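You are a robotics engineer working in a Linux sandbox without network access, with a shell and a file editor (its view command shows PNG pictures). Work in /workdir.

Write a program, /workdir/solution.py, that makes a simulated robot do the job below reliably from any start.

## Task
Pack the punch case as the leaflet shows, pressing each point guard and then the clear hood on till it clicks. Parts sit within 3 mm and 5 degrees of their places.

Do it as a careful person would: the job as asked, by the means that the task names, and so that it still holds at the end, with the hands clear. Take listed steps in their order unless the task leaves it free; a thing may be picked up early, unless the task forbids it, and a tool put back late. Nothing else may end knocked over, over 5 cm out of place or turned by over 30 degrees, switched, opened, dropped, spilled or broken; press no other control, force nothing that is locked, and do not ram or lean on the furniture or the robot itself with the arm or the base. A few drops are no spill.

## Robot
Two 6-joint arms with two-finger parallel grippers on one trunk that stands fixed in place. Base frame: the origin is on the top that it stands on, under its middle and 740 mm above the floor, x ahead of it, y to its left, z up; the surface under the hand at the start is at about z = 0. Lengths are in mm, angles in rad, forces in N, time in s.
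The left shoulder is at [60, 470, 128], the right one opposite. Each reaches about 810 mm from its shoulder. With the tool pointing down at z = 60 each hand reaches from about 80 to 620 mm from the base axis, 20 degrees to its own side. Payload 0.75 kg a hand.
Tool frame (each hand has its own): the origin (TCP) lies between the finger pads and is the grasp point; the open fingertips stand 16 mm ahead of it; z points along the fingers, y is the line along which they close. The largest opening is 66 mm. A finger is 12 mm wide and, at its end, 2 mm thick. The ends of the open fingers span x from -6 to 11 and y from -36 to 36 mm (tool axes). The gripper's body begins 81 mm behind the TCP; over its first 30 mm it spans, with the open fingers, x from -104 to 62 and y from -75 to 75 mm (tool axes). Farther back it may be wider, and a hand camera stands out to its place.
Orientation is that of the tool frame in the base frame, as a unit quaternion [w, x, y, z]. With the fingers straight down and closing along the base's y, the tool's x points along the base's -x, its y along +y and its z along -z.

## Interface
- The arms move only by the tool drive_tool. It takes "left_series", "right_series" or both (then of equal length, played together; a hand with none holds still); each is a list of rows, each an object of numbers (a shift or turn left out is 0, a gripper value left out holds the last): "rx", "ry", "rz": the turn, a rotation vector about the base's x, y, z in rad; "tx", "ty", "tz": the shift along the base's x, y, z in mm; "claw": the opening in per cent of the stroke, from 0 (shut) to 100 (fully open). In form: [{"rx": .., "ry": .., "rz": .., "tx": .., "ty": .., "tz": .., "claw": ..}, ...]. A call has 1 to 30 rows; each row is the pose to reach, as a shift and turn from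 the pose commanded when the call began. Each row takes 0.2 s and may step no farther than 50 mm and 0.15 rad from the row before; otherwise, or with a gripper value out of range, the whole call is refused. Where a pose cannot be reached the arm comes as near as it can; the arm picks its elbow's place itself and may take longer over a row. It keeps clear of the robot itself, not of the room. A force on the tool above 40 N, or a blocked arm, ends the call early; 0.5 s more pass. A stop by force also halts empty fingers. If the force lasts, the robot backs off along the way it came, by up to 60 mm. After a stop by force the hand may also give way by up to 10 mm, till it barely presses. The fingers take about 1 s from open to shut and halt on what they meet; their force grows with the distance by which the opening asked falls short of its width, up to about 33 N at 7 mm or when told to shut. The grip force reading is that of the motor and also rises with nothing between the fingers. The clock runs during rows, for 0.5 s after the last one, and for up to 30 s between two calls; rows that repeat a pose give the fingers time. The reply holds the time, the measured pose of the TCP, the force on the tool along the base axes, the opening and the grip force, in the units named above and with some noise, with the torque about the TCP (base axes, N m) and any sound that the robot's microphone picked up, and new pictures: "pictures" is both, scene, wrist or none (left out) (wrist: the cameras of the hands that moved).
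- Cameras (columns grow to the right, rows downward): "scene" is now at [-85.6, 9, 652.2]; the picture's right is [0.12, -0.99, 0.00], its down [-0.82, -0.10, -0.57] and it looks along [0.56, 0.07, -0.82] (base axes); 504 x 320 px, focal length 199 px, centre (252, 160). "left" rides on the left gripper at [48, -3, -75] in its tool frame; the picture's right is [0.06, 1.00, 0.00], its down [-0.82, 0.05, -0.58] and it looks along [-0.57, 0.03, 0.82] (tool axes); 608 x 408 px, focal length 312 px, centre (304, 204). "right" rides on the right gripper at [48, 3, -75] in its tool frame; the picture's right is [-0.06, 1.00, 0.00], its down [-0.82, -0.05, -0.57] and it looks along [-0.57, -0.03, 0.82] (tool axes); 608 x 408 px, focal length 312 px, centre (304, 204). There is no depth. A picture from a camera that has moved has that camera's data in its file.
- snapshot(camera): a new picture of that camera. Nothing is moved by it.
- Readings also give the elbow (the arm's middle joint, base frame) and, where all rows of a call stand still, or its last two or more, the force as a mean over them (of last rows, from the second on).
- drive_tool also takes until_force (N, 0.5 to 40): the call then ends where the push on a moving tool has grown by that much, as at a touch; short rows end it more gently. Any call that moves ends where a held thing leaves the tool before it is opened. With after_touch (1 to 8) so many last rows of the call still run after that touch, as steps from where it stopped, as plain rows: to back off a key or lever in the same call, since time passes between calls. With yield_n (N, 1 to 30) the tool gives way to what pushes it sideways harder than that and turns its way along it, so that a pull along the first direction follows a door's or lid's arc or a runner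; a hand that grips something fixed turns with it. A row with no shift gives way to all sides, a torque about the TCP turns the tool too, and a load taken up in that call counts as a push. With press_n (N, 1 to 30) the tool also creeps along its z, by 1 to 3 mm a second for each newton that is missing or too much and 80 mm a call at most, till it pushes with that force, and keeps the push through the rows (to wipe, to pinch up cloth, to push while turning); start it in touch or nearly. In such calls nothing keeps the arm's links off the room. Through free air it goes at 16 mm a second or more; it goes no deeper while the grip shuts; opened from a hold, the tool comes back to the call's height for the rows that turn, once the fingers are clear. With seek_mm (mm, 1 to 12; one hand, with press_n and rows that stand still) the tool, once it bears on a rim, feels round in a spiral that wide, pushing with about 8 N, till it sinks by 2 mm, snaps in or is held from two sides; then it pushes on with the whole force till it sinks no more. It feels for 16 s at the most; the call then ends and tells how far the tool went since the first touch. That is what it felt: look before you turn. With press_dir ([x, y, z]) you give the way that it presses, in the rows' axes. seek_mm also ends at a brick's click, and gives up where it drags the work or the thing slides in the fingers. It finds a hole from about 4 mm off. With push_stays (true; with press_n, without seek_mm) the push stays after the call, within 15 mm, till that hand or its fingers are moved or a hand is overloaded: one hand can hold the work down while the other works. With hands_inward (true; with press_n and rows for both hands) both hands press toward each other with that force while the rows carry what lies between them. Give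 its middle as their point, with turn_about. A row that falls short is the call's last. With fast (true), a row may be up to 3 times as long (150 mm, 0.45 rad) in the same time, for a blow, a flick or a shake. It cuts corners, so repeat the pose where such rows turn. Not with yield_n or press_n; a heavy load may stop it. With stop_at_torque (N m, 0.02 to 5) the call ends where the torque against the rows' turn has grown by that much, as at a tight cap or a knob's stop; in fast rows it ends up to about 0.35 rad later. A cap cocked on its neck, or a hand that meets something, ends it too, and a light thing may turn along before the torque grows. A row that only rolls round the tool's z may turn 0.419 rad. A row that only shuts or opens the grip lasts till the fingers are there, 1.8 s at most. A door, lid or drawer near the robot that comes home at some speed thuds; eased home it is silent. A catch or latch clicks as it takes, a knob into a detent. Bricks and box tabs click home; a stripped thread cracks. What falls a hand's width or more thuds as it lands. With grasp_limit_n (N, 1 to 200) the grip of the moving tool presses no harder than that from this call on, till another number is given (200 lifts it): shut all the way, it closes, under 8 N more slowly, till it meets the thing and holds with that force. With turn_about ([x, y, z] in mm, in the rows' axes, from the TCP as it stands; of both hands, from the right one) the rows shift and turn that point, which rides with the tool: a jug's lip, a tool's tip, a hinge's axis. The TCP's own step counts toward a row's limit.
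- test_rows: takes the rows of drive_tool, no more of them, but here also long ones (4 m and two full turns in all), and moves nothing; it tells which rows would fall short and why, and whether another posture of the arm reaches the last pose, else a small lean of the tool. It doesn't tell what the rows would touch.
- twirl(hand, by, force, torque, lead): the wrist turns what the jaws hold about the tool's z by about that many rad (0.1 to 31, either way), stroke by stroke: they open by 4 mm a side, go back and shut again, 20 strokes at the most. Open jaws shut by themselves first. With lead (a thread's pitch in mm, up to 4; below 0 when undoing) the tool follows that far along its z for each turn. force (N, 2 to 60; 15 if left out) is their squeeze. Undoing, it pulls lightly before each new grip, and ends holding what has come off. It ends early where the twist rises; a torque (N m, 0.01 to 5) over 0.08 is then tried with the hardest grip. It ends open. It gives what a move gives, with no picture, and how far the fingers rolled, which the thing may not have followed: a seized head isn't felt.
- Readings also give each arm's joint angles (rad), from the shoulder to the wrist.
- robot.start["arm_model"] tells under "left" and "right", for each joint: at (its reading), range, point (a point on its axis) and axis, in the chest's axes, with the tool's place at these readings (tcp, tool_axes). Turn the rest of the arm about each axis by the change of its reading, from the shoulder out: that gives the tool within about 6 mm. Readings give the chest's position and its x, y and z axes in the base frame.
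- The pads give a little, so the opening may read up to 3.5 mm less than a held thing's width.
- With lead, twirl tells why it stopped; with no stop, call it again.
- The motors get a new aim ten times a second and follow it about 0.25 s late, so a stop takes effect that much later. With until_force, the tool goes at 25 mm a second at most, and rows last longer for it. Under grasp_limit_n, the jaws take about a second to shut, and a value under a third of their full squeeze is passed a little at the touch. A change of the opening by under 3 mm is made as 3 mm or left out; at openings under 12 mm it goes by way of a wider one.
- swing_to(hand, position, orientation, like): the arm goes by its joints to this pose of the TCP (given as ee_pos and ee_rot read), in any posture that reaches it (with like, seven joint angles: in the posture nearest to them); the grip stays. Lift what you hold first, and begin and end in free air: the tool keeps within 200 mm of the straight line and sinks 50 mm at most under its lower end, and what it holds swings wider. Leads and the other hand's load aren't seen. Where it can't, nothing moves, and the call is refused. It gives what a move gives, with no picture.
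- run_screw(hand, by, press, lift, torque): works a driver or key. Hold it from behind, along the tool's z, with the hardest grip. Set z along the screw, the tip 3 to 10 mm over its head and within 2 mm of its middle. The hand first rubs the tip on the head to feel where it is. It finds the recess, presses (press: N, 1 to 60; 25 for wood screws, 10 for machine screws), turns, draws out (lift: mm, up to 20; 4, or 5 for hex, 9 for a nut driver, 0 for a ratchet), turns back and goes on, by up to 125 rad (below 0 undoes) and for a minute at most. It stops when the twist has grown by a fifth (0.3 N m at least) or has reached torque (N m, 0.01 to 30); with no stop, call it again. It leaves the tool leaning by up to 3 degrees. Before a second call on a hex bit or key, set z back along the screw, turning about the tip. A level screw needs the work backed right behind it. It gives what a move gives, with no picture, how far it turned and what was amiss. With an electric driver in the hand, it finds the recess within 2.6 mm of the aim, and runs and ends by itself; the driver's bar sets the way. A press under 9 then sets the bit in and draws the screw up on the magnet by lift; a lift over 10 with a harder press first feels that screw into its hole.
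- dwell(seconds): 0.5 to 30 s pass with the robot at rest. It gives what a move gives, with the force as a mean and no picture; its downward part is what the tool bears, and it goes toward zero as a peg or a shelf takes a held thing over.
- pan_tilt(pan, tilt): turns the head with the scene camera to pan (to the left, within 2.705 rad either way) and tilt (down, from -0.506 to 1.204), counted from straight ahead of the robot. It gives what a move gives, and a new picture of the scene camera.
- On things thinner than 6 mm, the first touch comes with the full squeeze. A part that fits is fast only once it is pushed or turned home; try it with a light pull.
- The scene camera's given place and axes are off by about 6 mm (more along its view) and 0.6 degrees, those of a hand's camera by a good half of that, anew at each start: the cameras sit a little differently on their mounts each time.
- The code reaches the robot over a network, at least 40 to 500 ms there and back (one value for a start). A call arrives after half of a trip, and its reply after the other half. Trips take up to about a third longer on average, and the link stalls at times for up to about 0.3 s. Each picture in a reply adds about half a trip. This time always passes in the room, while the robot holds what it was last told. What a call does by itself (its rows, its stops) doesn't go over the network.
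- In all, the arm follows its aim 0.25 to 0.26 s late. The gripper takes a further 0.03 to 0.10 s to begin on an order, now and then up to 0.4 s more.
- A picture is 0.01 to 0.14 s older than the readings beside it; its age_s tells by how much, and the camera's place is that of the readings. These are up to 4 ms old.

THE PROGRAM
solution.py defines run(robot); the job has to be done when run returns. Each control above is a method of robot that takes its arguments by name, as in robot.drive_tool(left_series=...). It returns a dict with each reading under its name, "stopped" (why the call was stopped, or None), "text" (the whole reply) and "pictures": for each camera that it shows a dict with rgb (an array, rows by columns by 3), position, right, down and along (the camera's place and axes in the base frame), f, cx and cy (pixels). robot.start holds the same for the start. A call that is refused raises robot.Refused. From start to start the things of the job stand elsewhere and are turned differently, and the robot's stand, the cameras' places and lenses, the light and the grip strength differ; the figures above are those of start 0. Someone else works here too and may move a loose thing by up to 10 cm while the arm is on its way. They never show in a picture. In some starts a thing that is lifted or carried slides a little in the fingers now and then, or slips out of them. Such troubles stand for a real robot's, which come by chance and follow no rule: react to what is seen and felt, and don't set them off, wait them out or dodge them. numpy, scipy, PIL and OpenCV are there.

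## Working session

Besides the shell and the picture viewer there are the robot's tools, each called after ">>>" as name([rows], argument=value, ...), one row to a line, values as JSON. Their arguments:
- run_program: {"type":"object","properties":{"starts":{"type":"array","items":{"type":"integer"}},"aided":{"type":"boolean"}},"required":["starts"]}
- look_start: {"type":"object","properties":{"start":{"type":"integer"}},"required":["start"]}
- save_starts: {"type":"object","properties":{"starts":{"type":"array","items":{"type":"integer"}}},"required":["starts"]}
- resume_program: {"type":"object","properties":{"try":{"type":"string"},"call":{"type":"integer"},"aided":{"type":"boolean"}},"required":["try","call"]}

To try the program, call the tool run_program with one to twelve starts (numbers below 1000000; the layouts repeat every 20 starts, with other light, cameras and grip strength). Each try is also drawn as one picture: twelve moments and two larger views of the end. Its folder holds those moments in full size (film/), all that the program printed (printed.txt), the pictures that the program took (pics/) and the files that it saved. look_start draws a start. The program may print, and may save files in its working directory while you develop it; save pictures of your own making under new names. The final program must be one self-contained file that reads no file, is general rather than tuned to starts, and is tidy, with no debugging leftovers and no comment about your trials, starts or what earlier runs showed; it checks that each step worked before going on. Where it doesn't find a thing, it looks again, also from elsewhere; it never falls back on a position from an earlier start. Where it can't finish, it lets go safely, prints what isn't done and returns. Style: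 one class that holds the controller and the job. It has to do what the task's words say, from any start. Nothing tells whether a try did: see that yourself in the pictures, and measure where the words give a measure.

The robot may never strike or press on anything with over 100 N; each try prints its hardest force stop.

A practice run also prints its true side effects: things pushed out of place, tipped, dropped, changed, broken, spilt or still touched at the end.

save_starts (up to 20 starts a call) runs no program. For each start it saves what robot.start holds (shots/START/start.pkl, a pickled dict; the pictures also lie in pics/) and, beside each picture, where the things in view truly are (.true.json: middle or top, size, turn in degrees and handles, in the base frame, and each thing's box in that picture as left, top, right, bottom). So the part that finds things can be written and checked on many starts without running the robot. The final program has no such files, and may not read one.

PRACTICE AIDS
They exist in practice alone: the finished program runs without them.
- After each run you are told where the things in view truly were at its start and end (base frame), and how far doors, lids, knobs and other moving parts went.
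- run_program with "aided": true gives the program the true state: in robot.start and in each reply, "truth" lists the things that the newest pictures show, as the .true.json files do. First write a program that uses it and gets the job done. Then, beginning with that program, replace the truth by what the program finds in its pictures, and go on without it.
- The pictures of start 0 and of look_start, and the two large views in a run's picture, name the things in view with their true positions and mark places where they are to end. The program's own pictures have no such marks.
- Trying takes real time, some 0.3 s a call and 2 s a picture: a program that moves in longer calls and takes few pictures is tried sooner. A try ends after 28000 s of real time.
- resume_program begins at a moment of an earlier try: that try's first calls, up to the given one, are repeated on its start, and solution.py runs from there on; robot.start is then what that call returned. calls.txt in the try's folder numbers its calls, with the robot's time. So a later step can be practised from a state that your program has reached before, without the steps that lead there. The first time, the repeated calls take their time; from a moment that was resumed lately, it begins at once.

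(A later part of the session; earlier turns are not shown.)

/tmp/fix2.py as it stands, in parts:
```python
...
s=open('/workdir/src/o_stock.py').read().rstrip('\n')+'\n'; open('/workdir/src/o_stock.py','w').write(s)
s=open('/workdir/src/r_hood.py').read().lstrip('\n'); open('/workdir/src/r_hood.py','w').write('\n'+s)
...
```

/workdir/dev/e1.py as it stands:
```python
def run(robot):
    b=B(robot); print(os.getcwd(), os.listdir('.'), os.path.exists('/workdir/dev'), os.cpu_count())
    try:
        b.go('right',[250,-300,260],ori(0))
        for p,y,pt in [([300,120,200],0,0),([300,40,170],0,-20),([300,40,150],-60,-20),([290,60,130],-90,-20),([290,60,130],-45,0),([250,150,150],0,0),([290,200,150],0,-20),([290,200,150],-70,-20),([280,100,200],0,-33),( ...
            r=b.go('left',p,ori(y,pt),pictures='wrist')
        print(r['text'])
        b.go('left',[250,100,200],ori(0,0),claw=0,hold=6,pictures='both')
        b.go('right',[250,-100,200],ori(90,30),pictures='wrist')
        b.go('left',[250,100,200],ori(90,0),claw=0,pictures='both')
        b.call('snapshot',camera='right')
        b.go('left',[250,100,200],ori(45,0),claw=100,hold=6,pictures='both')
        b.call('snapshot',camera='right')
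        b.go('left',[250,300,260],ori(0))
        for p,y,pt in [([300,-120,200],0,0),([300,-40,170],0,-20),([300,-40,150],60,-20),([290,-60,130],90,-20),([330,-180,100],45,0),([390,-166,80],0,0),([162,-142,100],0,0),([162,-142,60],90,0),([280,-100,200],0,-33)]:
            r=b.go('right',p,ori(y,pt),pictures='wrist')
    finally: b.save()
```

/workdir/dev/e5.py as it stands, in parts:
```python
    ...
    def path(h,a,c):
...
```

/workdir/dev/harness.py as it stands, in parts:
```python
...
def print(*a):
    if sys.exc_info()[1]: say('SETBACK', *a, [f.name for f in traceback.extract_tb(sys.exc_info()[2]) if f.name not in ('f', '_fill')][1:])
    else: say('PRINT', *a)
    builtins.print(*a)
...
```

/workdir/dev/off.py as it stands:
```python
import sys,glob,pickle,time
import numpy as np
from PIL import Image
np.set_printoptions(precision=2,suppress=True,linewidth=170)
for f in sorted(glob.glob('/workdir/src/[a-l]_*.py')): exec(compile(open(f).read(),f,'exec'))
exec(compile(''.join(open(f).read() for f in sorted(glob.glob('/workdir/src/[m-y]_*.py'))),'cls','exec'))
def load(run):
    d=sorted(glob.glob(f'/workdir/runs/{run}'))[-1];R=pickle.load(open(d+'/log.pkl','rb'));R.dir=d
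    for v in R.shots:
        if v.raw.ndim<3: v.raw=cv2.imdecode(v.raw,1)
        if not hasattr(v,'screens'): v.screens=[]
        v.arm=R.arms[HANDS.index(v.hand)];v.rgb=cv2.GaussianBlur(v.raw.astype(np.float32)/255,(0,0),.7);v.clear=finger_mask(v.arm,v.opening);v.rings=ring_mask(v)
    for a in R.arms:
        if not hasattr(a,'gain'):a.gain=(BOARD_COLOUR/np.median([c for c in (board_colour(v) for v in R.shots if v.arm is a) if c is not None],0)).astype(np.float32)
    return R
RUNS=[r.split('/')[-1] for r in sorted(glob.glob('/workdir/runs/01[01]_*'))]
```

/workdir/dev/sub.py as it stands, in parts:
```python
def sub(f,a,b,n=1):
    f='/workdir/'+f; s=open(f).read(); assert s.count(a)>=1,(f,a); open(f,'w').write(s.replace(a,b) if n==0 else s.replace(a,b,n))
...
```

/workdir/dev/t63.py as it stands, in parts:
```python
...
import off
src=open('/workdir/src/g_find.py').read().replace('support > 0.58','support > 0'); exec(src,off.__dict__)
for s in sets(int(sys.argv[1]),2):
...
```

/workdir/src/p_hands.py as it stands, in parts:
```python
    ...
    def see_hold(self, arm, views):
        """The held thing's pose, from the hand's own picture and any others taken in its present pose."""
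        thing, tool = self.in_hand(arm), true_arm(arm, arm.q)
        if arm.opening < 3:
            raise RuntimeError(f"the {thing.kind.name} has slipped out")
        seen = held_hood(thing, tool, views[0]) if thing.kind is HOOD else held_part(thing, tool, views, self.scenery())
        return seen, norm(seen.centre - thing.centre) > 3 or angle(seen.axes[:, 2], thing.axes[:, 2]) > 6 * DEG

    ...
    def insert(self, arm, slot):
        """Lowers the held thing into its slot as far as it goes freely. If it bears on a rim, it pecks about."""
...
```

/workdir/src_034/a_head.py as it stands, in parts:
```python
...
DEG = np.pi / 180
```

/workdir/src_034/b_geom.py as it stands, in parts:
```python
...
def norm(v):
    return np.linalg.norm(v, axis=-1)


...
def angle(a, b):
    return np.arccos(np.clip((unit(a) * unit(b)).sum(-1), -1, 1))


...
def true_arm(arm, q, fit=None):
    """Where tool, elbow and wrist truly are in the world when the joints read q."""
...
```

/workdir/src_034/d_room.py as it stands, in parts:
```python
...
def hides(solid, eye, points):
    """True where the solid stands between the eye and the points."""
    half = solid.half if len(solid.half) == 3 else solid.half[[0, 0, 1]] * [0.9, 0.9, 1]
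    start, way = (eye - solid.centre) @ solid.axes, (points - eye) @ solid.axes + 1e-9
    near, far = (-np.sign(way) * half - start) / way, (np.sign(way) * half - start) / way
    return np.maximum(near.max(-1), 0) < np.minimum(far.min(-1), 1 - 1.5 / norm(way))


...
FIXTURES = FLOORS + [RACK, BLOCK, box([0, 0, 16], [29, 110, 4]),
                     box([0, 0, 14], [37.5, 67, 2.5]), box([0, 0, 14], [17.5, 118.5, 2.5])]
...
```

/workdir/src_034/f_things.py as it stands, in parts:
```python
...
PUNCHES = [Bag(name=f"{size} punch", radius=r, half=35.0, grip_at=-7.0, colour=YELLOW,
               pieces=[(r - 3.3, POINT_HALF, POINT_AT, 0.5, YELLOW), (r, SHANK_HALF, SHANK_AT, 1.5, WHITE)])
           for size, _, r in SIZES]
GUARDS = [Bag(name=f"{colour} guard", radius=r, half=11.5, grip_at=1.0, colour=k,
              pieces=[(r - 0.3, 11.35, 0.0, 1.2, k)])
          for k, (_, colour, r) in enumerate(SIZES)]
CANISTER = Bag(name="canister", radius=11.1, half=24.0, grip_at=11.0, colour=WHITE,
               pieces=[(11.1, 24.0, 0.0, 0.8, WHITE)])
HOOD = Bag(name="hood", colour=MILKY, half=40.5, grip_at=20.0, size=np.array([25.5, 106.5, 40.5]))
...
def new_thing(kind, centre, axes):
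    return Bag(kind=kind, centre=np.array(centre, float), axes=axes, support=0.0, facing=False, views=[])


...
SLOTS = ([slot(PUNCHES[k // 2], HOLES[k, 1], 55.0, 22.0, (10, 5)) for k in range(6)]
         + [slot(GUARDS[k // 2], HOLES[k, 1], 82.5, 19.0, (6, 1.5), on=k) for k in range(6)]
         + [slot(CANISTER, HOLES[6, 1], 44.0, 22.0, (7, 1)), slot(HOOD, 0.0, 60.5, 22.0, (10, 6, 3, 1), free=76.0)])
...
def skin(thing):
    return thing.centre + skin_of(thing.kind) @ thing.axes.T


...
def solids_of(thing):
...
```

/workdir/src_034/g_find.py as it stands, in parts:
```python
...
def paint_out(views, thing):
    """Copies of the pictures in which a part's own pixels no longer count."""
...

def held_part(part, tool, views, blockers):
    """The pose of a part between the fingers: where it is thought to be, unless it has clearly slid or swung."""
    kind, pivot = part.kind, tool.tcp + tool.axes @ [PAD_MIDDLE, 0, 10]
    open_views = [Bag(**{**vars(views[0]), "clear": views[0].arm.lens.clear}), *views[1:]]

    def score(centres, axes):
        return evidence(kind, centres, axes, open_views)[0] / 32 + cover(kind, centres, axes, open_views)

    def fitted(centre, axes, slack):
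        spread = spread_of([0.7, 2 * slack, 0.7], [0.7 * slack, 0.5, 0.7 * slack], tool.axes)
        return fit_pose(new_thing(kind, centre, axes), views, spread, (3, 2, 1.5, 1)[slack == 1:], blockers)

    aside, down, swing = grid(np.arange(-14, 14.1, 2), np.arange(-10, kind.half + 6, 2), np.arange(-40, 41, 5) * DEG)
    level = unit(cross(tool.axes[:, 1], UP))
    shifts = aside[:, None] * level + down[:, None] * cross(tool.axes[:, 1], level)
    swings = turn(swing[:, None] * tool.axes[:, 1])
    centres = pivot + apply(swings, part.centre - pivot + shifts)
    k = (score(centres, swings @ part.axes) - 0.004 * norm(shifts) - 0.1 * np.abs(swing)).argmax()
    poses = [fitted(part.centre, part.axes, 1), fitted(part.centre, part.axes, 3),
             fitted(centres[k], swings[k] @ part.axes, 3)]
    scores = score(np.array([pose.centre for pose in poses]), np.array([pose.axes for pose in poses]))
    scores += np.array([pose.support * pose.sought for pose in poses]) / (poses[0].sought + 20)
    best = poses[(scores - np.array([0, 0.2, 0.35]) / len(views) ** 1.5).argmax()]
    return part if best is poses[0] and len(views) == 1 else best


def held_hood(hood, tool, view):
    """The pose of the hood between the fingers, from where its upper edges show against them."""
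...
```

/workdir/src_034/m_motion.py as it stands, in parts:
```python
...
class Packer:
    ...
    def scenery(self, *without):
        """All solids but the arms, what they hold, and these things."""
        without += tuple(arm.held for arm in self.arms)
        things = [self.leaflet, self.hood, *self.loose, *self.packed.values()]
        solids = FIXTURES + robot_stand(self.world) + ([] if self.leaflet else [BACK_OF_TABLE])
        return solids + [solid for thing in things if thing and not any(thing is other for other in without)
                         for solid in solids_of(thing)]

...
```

View /workdir/v/m.png

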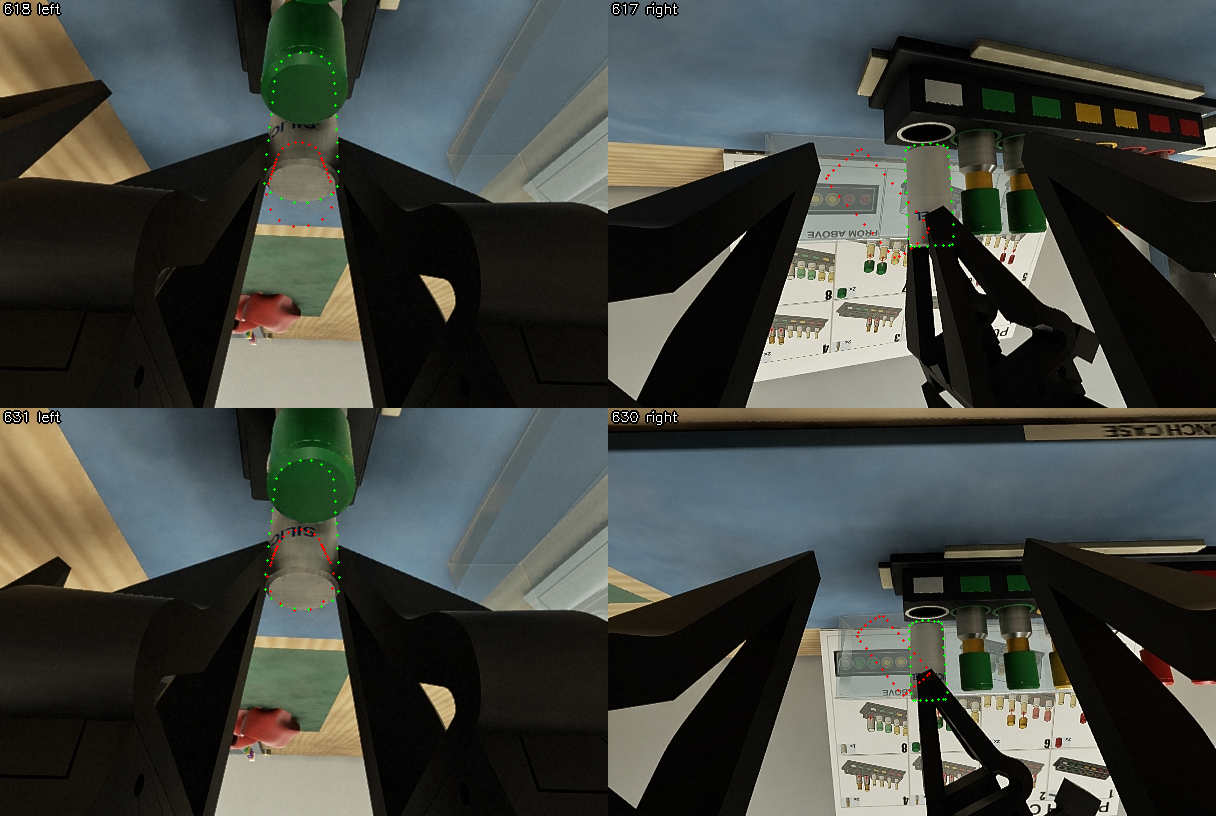

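```bash
cd /workdir; python3 - <<'E'
import sys; sys.path.insert(0,'/workdir/dev')
from sub import *
sub('src/g_find.py',"def held_part(part, tool, views, blockers):","def held_part(part, tool, views, blockers, neighbours):")
sub('src/g_find.py',"""*views[1:]]

    def score""","""*views[1:]]
    for other in neighbours:
        open_views = [paint_out([view], other)[0] if hides(solids_of(other)[0], view.at, skin(part)).any() else view
                      for view in open_views]

    def score""")
sub('src/p_hands.py',"""        seen = held_hood(thing, tool, views[0]) if thing.kind is HOOD else held_part(thing, tool, views, self.scenery())
""","""        seen = (held_hood(thing, tool, views[0]) if thing.kind is HOOD
                else held_part(thing, tool, views, self.scenery(), self.packed.values()))
""")
E
cat > dev/t94.py <<'E'
from off import *
import re
K={k.name:k for k in PUNCHES+GUARDS+[CANISTER,HOOD]}
for run in sorted(r.split('/')[-1] for r in glob.glob('/workdir/runs/'+sys.argv[1])):
    R=load(run);starts=[(int(a),int(b)) for a,b in re.findall(r'(\d+) === slot (\d+)',open(R.dir+'/trace.txt').read())]
    n=hid=0
    for m in R.marks:
        if m[0]!='hold' or m[2]=='hood': continue
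        views=[R.shots[k] for k in m[1][::-1]];v=views[0];idx=[s for c,s in starts if c<=v.n][-1]
        packed=[new_thing(s.kind,s.centre,s.axes) for s in SLOTS[:idx]]
        part=new_thing(K[m[2]],m[5],m[6]);n+=1
        if not any(hides(solids_of(o)[0],w.at,skin(part)).any() for o in packed for w in views): continue
        hid+=1;v.arm.world=R.world
        tool=true_arm(v.arm,v.q,v.fit);bl=FIXTURES+[s for o in packed for s in solids_of(o)]
        out=[held_part(part,tool,views,bl,nb) for nb in ([],packed)]
        d=[(norm(o.centre-part.centre),np.degrees(angle(o.axes[:,2],part.axes[:,2])),o.support) for o in out]
        if norm(out[0].centre-out[1].centre)>0.7 or d[1][0]>3: print(run,v.n,len(views),m[2],'old %.1f %.0f %.2f'%d[0],'new %.1f %.0f %.2f'%d[1])
    print(run,n,hid,flush=True)
E
cd dev; (python3 t94.py '035_start*' > /tmp/a.txt 2>&1 &  python3 t94.py '033_start*' > /tmp/b.txt 2>&1; wait); grep -h old /tmp/a.txt /tmp/b.txt; grep -v old /tmp/a.txt /tmp/b.txt | awk '{a+=$2;b+=$3} END {print a,b}'; tail -n 3 /tmp/a.txt
```

```text
035_start63 474 2 yellow guard old 12.6 26 0.25 new 0.3 0 0.63
035_start63 477 2 yellow guard old 12.8 21 0.55 new 12.2 16 0.44
035_start68 618 2 canister old 26.1 40 0.35 new 6.3 30 0.36
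035_start68 631 2 canister old 22.3 37 0.30 new 0.4 1 0.74
1196 71
035_start79 49 1
035_start86 43 2
035_start92 61 4
```

```bash
cd /workdir/dev; cat > t95.py <<'E'
from off import *
import re
K={k.name:k for k in PUNCHES+GUARDS+[CANISTER,HOOD]}
fits=[];_f=fit_pose
def fit_pose(*a):
    fits.append(_f(*a));return fits[-1]
import off;off.fit_pose=fit_pose
for run in sorted(r.split('/')[-1] for r in glob.glob('/workdir/runs/'+sys.argv[1])):
    R=load(run);starts=[(int(a),int(b)) for a,b in re.findall(r'(\d+) === slot (\d+)',open(R.dir+'/trace.txt').read())]
    for m in R.marks:
        if m[0]!='hold' or m[2]=='hood' or not (norm(m[3]-m[5])>3 or angle(m[4][:,2],m[6][:,2])>6*DEG): continue
        views=[R.shots[k] for k in m[1][::-1]];v=views[0];idx=[s for c,s in starts if c<=v.n][-1]
        packed=[new_thing(s.kind,s.centre,s.axes) for s in SLOTS[:idx]]
        part=new_thing(K[m[2]],m[5],m[6]);v.arm.world=R.world
        tool=true_arm(v.arm,v.q,v.fit);bl=FIXTURES+[s for o in packed for s in solids_of(o)]
        o=held_part(part,tool,views,bl,packed)
        print(run[:3],run[9:],v.n,len(views),m[2][:9],'d %.0f a %.0f'%(norm(o.centre-part.centre),np.degrees(angle(o.axes[:,2],part.axes[:,2]))),'win %.2f/%d'%(o.support,getattr(o,'sought',0)),'stay %.2f/%d'%(fits[-3].support,fits[-3].sought))
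E
(python3 t95.py '035_start*' > /tmp/a.txt 2>&1 &  python3 t95.py '03[03]_start*' > /tmp/b.txt 2>&1; wait); cat /tmp/a.txt /tmp/b.txt | awk '$4==2' ; cat /tmp/a.txt /tmp/b.txt | awk '$4==1' | wc -l
```

```text
035 56 71 2 small pun d 26 a 1 win 0.84/53 stay 0.37/33
035 56 191 2 large pun d 36 a 0 win 0.76/65 stay 0.24/48
035 63 474 2 yellow gu d 0 a 0 win 0.63/24 stay 0.63/24
035 63 477 2 yellow gu d 12 a 16 win 0.44/21 stay 0.24/29
035 68 618 2 canister d 6 a 30 win 0.36/34 stay 0.65/26
035 68 624 2 canister d 26 a 39 win 0.80/40 stay 0.18/31
035 68 631 2 canister d 0 a 1 win 0.74/28 stay 0.74/28
035 68 638 2 canister d 20 a 27 win 0.49/48 stay 0.36/35
035 68 645 2 canister d 7 a 8 win 0.81/44 stay 0.44/48
18bash: 26455 Killed                     python3 t95.py '03[03]_start*' > /tmp/b.txt 2>&1
```

```bash
cd /workdir/dev; ls ../runs | grep -E '^03[035]_' | xargs -P 2 -I{} python3 t95.py {} > /tmp/b.txt 2>&1; sort /tmp/b.txt | awk '$4==2 && $1!="035"' | sed 's/ pun / /; s/ gu / /; s/ gua / /'; echo; sort /tmp/b.txt | awk '$4==1' | sed 's/.* win /win /' | awk '{split($2,a,"/"); split($4,b,"/"); printf "%s:%s ", a[1], b[1]}'
```

```text
030 20 46 2 small d 18 a 0 win 0.75/46 stay 0.31/33
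030 32 116 2 medium pu d 26 a 0 win 0.82/35 stay 0.33/33
030 32 173 2 large d 15 a 1 win 0.80/57 stay 0.40/51
030 32 228 2 large d 7 a 2 win 0.84/30 stay 0.59/40
033 43 261 2 red guard d 0 a 0 win 0.69/15 stay 0.69/15
033 53 358 2 yellow d 0 a 0 win 0.69/22 stay 0.69/22

0.62:0.10 0.00:0.00 0.75:0.00 0.00:0.54 0.00:0.61 0.62:0.00 0.00:0.00 0.64:0.29 0.78:0.31 0.00:0.50 0.00:0.00 0.74:0.00 0.63:0.00 0.00:0.63 0.70:0.50 0.59:0.00 0.00:0.42 0.57:0.00 0.42:0.28 0.72:0.70 0.65:0.00 0.18:0.00 0.68:0.31 0.00:0.00 0.16:0.00 0.70:0.21 0.54:0.36 0.62:0.71 0.82:0.32 0.72:0.40 0.70:0.49 0.00:0.35 0.66:0.00 0.56:0.00 0.78:0.00 0.72:0.00 0.75:0.00 0.60:0.55 0.15:0.00 0.71:0.54 
```

```bash
cd /workdir; ls; wc -l src/*; cat build.sh
```

```text
__pycache__
build.sh
dev
pics
runs
shots
solution.py
src
src_030
src_033
src_034
start0
tr.sh
truth.txt
v
    17 src/a_head.py
   245 src/b_geom.py
   269 src/c_view.py
   141 src/d_room.py
    33 src/e_colour.py
   278 src/f_things.py
   259 src/g_find.py
   123 src/h_grasp.py
   249 src/m_motion.py
   114 src/n_look.py
    95 src/o_stock.py
   312 src/p_hands.py
   137 src/r_hood.py
   147 src/t_job.py
     4 src/z_run.py
  2423 total
#!/bin/bash
# build.sh [experiment]: with an experiment, the development harness is added
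cd /workdir
if [ -n "$1" ]; then cat src/[a-y]_*.py dev/harness.py dev/$1.py > solution.py; else cat src/*.py > solution.py; fi
python3 -m py_compile solution.py && wc -l solution.py
```

```bash
cd /workdir; cat src/g_find.py
```

```text
# ---------------------------------------------------------------- finding things

def views_of(point, views, blockers, count):
    """The nearest few pictures that show this point."""
    views = [view for view in views if visible(view, point[None], blockers)[0]]
    return sorted(views, key=lambda view: norm(view.at - point))[:count]


def freshness(ways, point, views):
    """How far each of these directions from a point is from those of the pictures, up to a limit."""
    return np.min([np.full(len(ways), 0.8)] + [angle(ways, view.at - point) for view in views], 0)


def summits(height, least, size):
    """Indices of the local highs of a map, the highest first."""
    tops = np.argwhere((height >= cv2.dilate(height, np.ones((size, size)))) & (height > least))
    return tops[np.argsort(-height[tuple(tops.T)])]


def find_leaflet(views):
    """The leaflet, by its lower edge and its sides."""
    def poses(x, y, yaw):
        axes = rot_z(yaw * DEG) @ rot_y(30 * DEG)
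        return np.c_[x, y, 0 * x + 2] + LEAFLET.size[2] * axes[..., 2], axes

    x, y, yaw = grid(np.arange(150, 290, 2.5), [0.0], np.arange(-12, 12.1, 1))
    best = likeness(LEAFLET, *poses(x, y, yaw), views).argmax()
    along, x, yaw = grid(np.arange(-130, 131, 2.5), x[best] + np.r_[-2, 0, 2], yaw[best] + np.r_[-0.7, 0, 0.7])
    centres, axes = poses(x - along * np.sin(yaw * DEG), along, yaw)
    best = likeness(LEAFLET, centres, axes, views).argmax()
    leaflet = new_thing(LEAFLET, centres[best], axes[best])
    return fit_pose(leaflet, views, spread_of([0.2, 0.2, 2], [4, 4, 0.5]), (4, 3, 2), FIXTURES)


def hood_near(centre, yaw, lying, views, blockers):
    """The hood, standing or on its side, near this pose; or None. Which way it opens is left open."""
    near, half = views_of(centre + 12 * UP, views, blockers, 8), HOOD.size[0 if lying else 2]

    def poses(centre, yaw, way, shift, turned):
        centres = centre * [1, 1, 0] + shift[:, None] * rot_z(yaw)[:, way]
        centres[:, 2] = ground(centres, [BOARD]) + half
        axes = rot_z(yaw + turned) @ rot_y(lying * np.pi / 2)
        corners = centres[:, None] + HOOD.edges[0, ::6] @ back(axes)
        free = np.min([gap_to(solid, corners).min(-1) for solid in off_floor(blockers)], 0) > -4
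        return centres, axes, likeness(HOOD, centres, axes, near) * free

    found = []
    for reach, far, step, swing in ((30, 30, 1.5, 6), (8, 120, 1.5, 3), (6, 8, 1, 3)) if near else ():
        along = np.arange(-far, far + 0.1, step)
        shift, turned = np.meshgrid(np.arange(-reach, reach + 0.1, step), np.linspace(-swing, swing, 17) * DEG)
        scores = poses(centre, yaw, 0, shift.ravel(), turned.ravel())[2].reshape(shift.shape)
        for i, j in [(8, shift.shape[1] // 2), *summits(np.float32(scores), 0.05, 5)[:2]]:
            centres, axes, likely = poses(centre + shift[i, j] * heading(yaw), yaw + turned[i, j], 1, along, 0 * along)
            hood = new_thing(HOOD, centres[likely.argmax()], axes[0])
            fit_pose(hood, views, spread_of([0.3, 0.3, 2], [3, 3, 0.5]), (3, 2, 1.5, 1.5), blockers)
            hood.support += likeness(HOOD, hood.centre[None], hood.axes[None], near)[0]
            found.append(hood)
        found.sort(key=lambda hood: -hood.support)
        centre, yaw = found[0].centre, lengthwise(found[0])
    return found[0] if found and found[0].support > 0.58 else None


def find_hood(views, leaflet, blockers):
    """The hood, as a milky block with edges; or None."""
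    step = 3.0
    x, y = np.arange(-360, 330, step), np.arange(-500, 501, step)
    around = np.stack(grid(*[np.arange(-42, 43) * step] * 2), -1).reshape(85, 85, 2)
    yaws, found = np.arange(-90, 90, 2) * DEG, []
    for lying in (False, True):
        half = HOOD.size[::-1] if lying else HOOD.size
        points = np.stack(grid(x, y, [2 * half[2] + 6]), -1).reshape(len(x), len(y), 3)
        votes = np.array([shares(balanced(view, project(view, points)))[..., MILKY] for view in views])
        seen = np.array([in_sight(view, project(view, points)) for view in views])
        milky = (((votes * seen).sum(0) / (seen.sum(0) + 0.7)) ** 2).astype(np.float32)
        milky[(points - leaflet.centre) @ leaflet.axes[:, 0] > -25] = 0.3
        matches = []
        for yaw in yaws:
            beyond = (np.abs(around @ rot_z(yaw)[:2, :2]) - half[:2]).max(-1)
            inside, border = beyond < 0, (beyond > 3) & (beyond < 18)
            pattern = inside / inside.sum() - 0.7 * border / border.sum()
            matches.append(cv2.matchTemplate(milky, pattern.astype(np.float32), cv2.TM_CCORR))
        for i, j in summits(np.max(matches, 0), 0.1, 11)[:2]:
            centre, yaw = np.array([x[i + 42], y[j + 42], half[2]]), yaws[np.array(matches)[:, i, j].argmax()]
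            found.append(hood_near(centre, yaw, lying, views, blockers))
    return max(filter(None, found), key=lambda hood: hood.support, default=None)


def closed_side(hood, views, blockers):
    """Positive if the z of a hood that lies on its side points to its closed side.

    Seen through the open side, the board's blue is dulled by one wall and not by two.
    """
    points, votes = np.stack(grid(np.arange(-106, 147, 2.5), np.arange(-286, 287, 2.5), [BOARD_TOP]), -1), 0.0
    points = points[(ground(points) == BOARD_TOP) & (gap_to(solids_of(hood)[0], points) < 70)]
    for view in views:
        seen = points[visible(view, points, blockers)]
        blue, beyond = balanced(view, project(view, seen)) @ [-1, 0, 1], seen + 3 * unit(seen - view.at)

        def behind(at, half):
            return hides(box(hood.centre + at * (HOOD.half - 1) * hood.axes[:, 2], half, hood.axes), view.at, beyond)

        rims = [behind(way, HOOD.size * [1, 1, 0] + 3.5) for way in (-1, 1)]
        bare, walled = ~behind(0, HOOD.size + 4), behind(0, HOOD.size - [0, 4, 4]) & ~rims[0] & ~rims[1]
        for way, far_rim in zip((1, -1), rims):
            side = behind(way, HOOD.size - [4.5, 4.5, 40]) & ~far_rim
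            if min(side.sum(), bare.sum(), walled.sum()) > 25:
                clearer = (np.median(blue[side]) - np.median(blue[walled])) / max(np.median(blue[bare]), 0.05)
                votes -= way * np.clip(clearer - 0.02, -0.04, 0.04) * min(side.sum(), 200)
    return votes


def rest_poses(kind, spot, tilt):
    """Poses in which a part may rest at this tilt, with its first piece near the spot."""
    yaws = np.arange(0, 1 if tilt == 0 else 180 if tilt == 90 and kind not in PUNCHES else 360, 15) * DEG
    dx, dy, yaw = grid(*[np.arange(-15, 15.1, 3) if kind is CANISTER else np.arange(-7.5, 7.6, 2.5)] * 2, yaws)
    axes = rot_z(yaw) @ rot_y(tilt * DEG)
    centres = np.c_[spot[0] + dx, spot[1] + dy, 0 * dx] - kind.pieces[0][2] * axes[..., 2] * [1, 1, 0]
    below = centres - (0 < tilt < 90) * kind.half * axes[..., 2]
    floor = ground(below, [BOARD] if kind in PUNCHES and tilt == 0 else FIXTURES)
    centres[:, 2] = floor + kind.half * np.cos(tilt * DEG) + kind.radius * np.sin(tilt * DEG)
    return centres, axes


def can_rest(kind, centres, axes, solids):
    """False for poses in which a part would cut into a solid, or lean on nothing."""
    along, points = skin_of(kind)[:, 2], centres[:, None] + skin_of(kind) @ back(axes)
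    in_rack = (gap_to(RACK, centres - kind.half * axes[..., 2]) < 0) & (axes[:, 2, 2] > 0.95) & (kind in PUNCHES)
    gaps = np.min([gap_to(solid, points) + 99 * (in_rack[:, None] & (solid is RACK)) for solid in solids], 0)
    rise = axes[:, 2, 2:]
    held_up = np.where(along * rise >= 0, gaps, 99).min(1) < 4
    return (gaps.min(1) > -4) & (held_up | (np.abs(rise[:, 0]) > 0.97) | (np.abs(rise[:, 0]) < 0.2))


def identify(spot, options, views, solids):
    """The part, of these kinds at these tilts, that best explains the pictures near a spot; or None."""
    views, tries = views_of(spot, views, solids, 6), []
    near = [solid for solid in solids if gap_to(solid, spot) < 90 or solid is TABLE]
    for kind, tilt in options if views else ():
        centres, axes = rest_poses(kind, spot, tilt)
        able = can_rest(kind, centres, axes, near)
        if not able.any():
            continue
        centres, axes, flat = centres[able], axes[able], tilt in (0, 90)
        scores = likeness(kind, centres, axes, views[:4])
        other_way = scores * (axes[:, :, 2] @ axes[scores.argmax(), :, 2] < 0.5)
        for some in (scores, other_way):
            if some.max() > max(0.15, 0.7 * scores.max()):
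                part = new_thing(kind, centres[some.argmax()], axes[some.argmax()])
                spread = spread_of([0.4, 0.4, 10], [4, 4, 0.7]) if flat else spread_of(12, 4)
                fit_pose(part, views, spread, (4, 2.5, 1.5, 1), solids)
                if can_rest(kind, part.centre[None], part.axes[None], near)[0]:
                    part.support -= 0.06 * (not flat)
                    tries.append(part)
    return max((part for part in tries if part.support > 0.35), key=lambda part: part.support, default=None)


def rests(kinds, *tilts):
    return [(kind, tilt) for kind in kinds for tilt in tilts]


# What to look for in each colour at each height over the ground, and at which tilts it may rest.
LAYERS = [(RED, 9, rests(GUARDS[:1], 0, 50, 90)), (GREEN, 11, rests(GUARDS[2:], 0, 50, 90)),
          (YELLOW, 55, rests(PUNCHES, 0)), (YELLOW, 10, rests(GUARDS[1:2], 0, 50, 90) + rests(PUNCHES, 90)),
          (WHITE, 20, rests([CANISTER], 0, 60, 90))]


def paint_out(views, thing):
    """Copies of the pictures in which a part's own pixels no longer count."""
    copies = [Bag(**{**vars(view), "clear": view.clear.copy()}) for view in views]
    for view in copies:
        if depth(view, thing.centre) > 60:
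            points = outline(thing.kind, thing.centre, thing.axes, view.at)[0]
            cv2.fillConvexPoly(view.clear, cv2.convexHull(np.int32(np.rint(project(view, points)))), 0)
    return copies


def spots_of(colour, height, views, blockers):
    """The places at this height over the ground on whose colour the pictures agree."""
    x, y = np.arange(-300, 240, 3.0), np.arange(-460, 461, 3.0)
    points = np.stack(grid(x, y, [height]), -1)
    points[:, 2] += ground(points, [BOARD] if height > 50 else FIXTURES)
    votes = np.array([shares(balanced(view, project(view, points)))[:, colour] for view in views])
    some = (votes > 0.5).any(0)
    gaps = np.min([gap_to(solid, points[some]) for solid in blockers if solid is not RACK], 0)
    some[some] = gaps > (7 if colour == WHITE else 3)
    if colour == WHITE:
        some &= votes.sum(0) > 0.4 * sum(in_sight(view, project(view, points)) for view in views)
    seen = np.array([visible(view, points[some], blockers) for view in views])
    agree = np.zeros(len(points), np.float32)
    agree[some] = (votes[:, some] * seen).sum(0) / (seen.sum(0) + 0.4)
    agree = agree.reshape(len(x), len(y))
    agree = cv2.GaussianBlur(agree, (0, 0), 2.0 if colour == WHITE else 0.9) - 0.5 * cv2.GaussianBlur(agree, (0, 0), 7)
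    return [points[i * len(y) + j] for i, j in summits(agree, 0.27, 5)[:14]]


def find_parts(views, solids):
    """The parts that the pictures show among the solids that are known."""
    def taken(point, things):
        return any(gap_to(solid, point) < 3 for thing in things for solid in solids_of(thing))

    sure, doubtful = [], []
    for colour, height, options in LAYERS:
        blockers = solids + [solid for thing in sure for solid in solids_of(thing)]
        for spot in spots_of(colour, height, views, blockers):
            part = None if taken(spot, sure) else identify(spot, options, views, blockers)
            if part:
                (sure if part.support > 0.65 else doubtful).append(part)
    found = []
    for part in sorted(sure + doubtful, key=lambda part: -part.support * part.sought ** 0.2):
        support, blockers = part.support, solids + [solid for thing in found for solid in solids_of(thing)]
        fit_pose(part, views_of(part.centre, views, solids, 6), spread_of(0.3, 0.3), (1,), blockers)
        part.support = min(support, part.support)
        least = 0.6 if gap_to(BLOCK, part.centre) < 13 else 0.5 if part.kind is CANISTER else 0.38
        if part.support > least and not taken(part.centre, found):
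            found.append(part)
            views = paint_out(views, part)
    return found


def held_part(part, tool, views, blockers, neighbours):
    """The pose of a part between the fingers: where it is thought to be, unless it has clearly slid or swung."""
    kind, pivot = part.kind, tool.tcp + tool.axes @ [PAD_MIDDLE, 0, 10]
    open_views = [Bag(**{**vars(views[0]), "clear": views[0].arm.lens.clear}), *views[1:]]
    for other in neighbours:
        open_views = [paint_out([view], other)[0] if hides(solids_of(other)[0], view.at, skin(part)).any() else view
                      for view in open_views]

    def score(centres, axes):
        return evidence(kind, centres, axes, open_views)[0] / 32 + cover(kind, centres, axes, open_views)

    def fitted(centre, axes, slack):
        spread = spread_of([0.7, 2 * slack, 0.7], [0.7 * slack, 0.5, 0.7 * slack], tool.axes)
        return fit_pose(new_thing(kind, centre, axes), views, spread, (3, 2, 1.5, 1)[slack == 1:], blockers)

    aside, down, swing = grid(np.arange(-14, 14.1, 2), np.arange(-10, kind.half + 6, 2), np.arange(-40, 41, 5) * DEG)
    level = unit(cross(tool.axes[:, 1], UP))
    shifts = aside[:, None] * level + down[:, None] * cross(tool.axes[:, 1], level)
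    swings = turn(swing[:, None] * tool.axes[:, 1])
    centres = pivot + apply(swings, part.centre - pivot + shifts)
    k = (score(centres, swings @ part.axes) - 0.004 * norm(shifts) - 0.1 * np.abs(swing)).argmax()
    poses = [fitted(part.centre, part.axes, 1), fitted(part.centre, part.axes, 3),
             fitted(centres[k], swings[k] @ part.axes, 3)]
    scores = score(np.array([pose.centre for pose in poses]), np.array([pose.axes for pose in poses]))
    scores += np.array([pose.support * pose.sought for pose in poses]) / (poses[0].sought + 20)
    best = poses[(scores - np.array([0, 0.2, 0.35]) / len(views) ** 1.5).argmax()]
    return part if best is poses[0] and len(views) == 1 else best


def held_hood(hood, tool, view):
    """The pose of the hood between the fingers, from where its upper edges show against them."""
    (side, along), down = grid((-1, 1), np.arange(-6, 7)), np.arange(-8, 26)
    top, up = hood.centre + HOOD.half * hood.axes[:, 2], hood.axes[:, 2]
    middle = tool.tcp + tool.axes[:, 2] * ((top - down[:, None] * up - tool.tcp) @ up / (tool.axes[:, 2] @ up))[:, None]
    edges = middle[:, None] + np.c_[side * HOOD.size[0], along] @ hood.axes[:, :2].T
    dulled, bare = (sample(view.rgb, project(view, edges + way * up)).mean(-1) + 0.04 for way in (-1.2, 1.2))
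    slid = down[np.log(dulled / bare).mean(1).argmax()]
    return new_thing(HOOD, hood.centre - slid * (abs(slid) > 1) * up, hood.axes)
```

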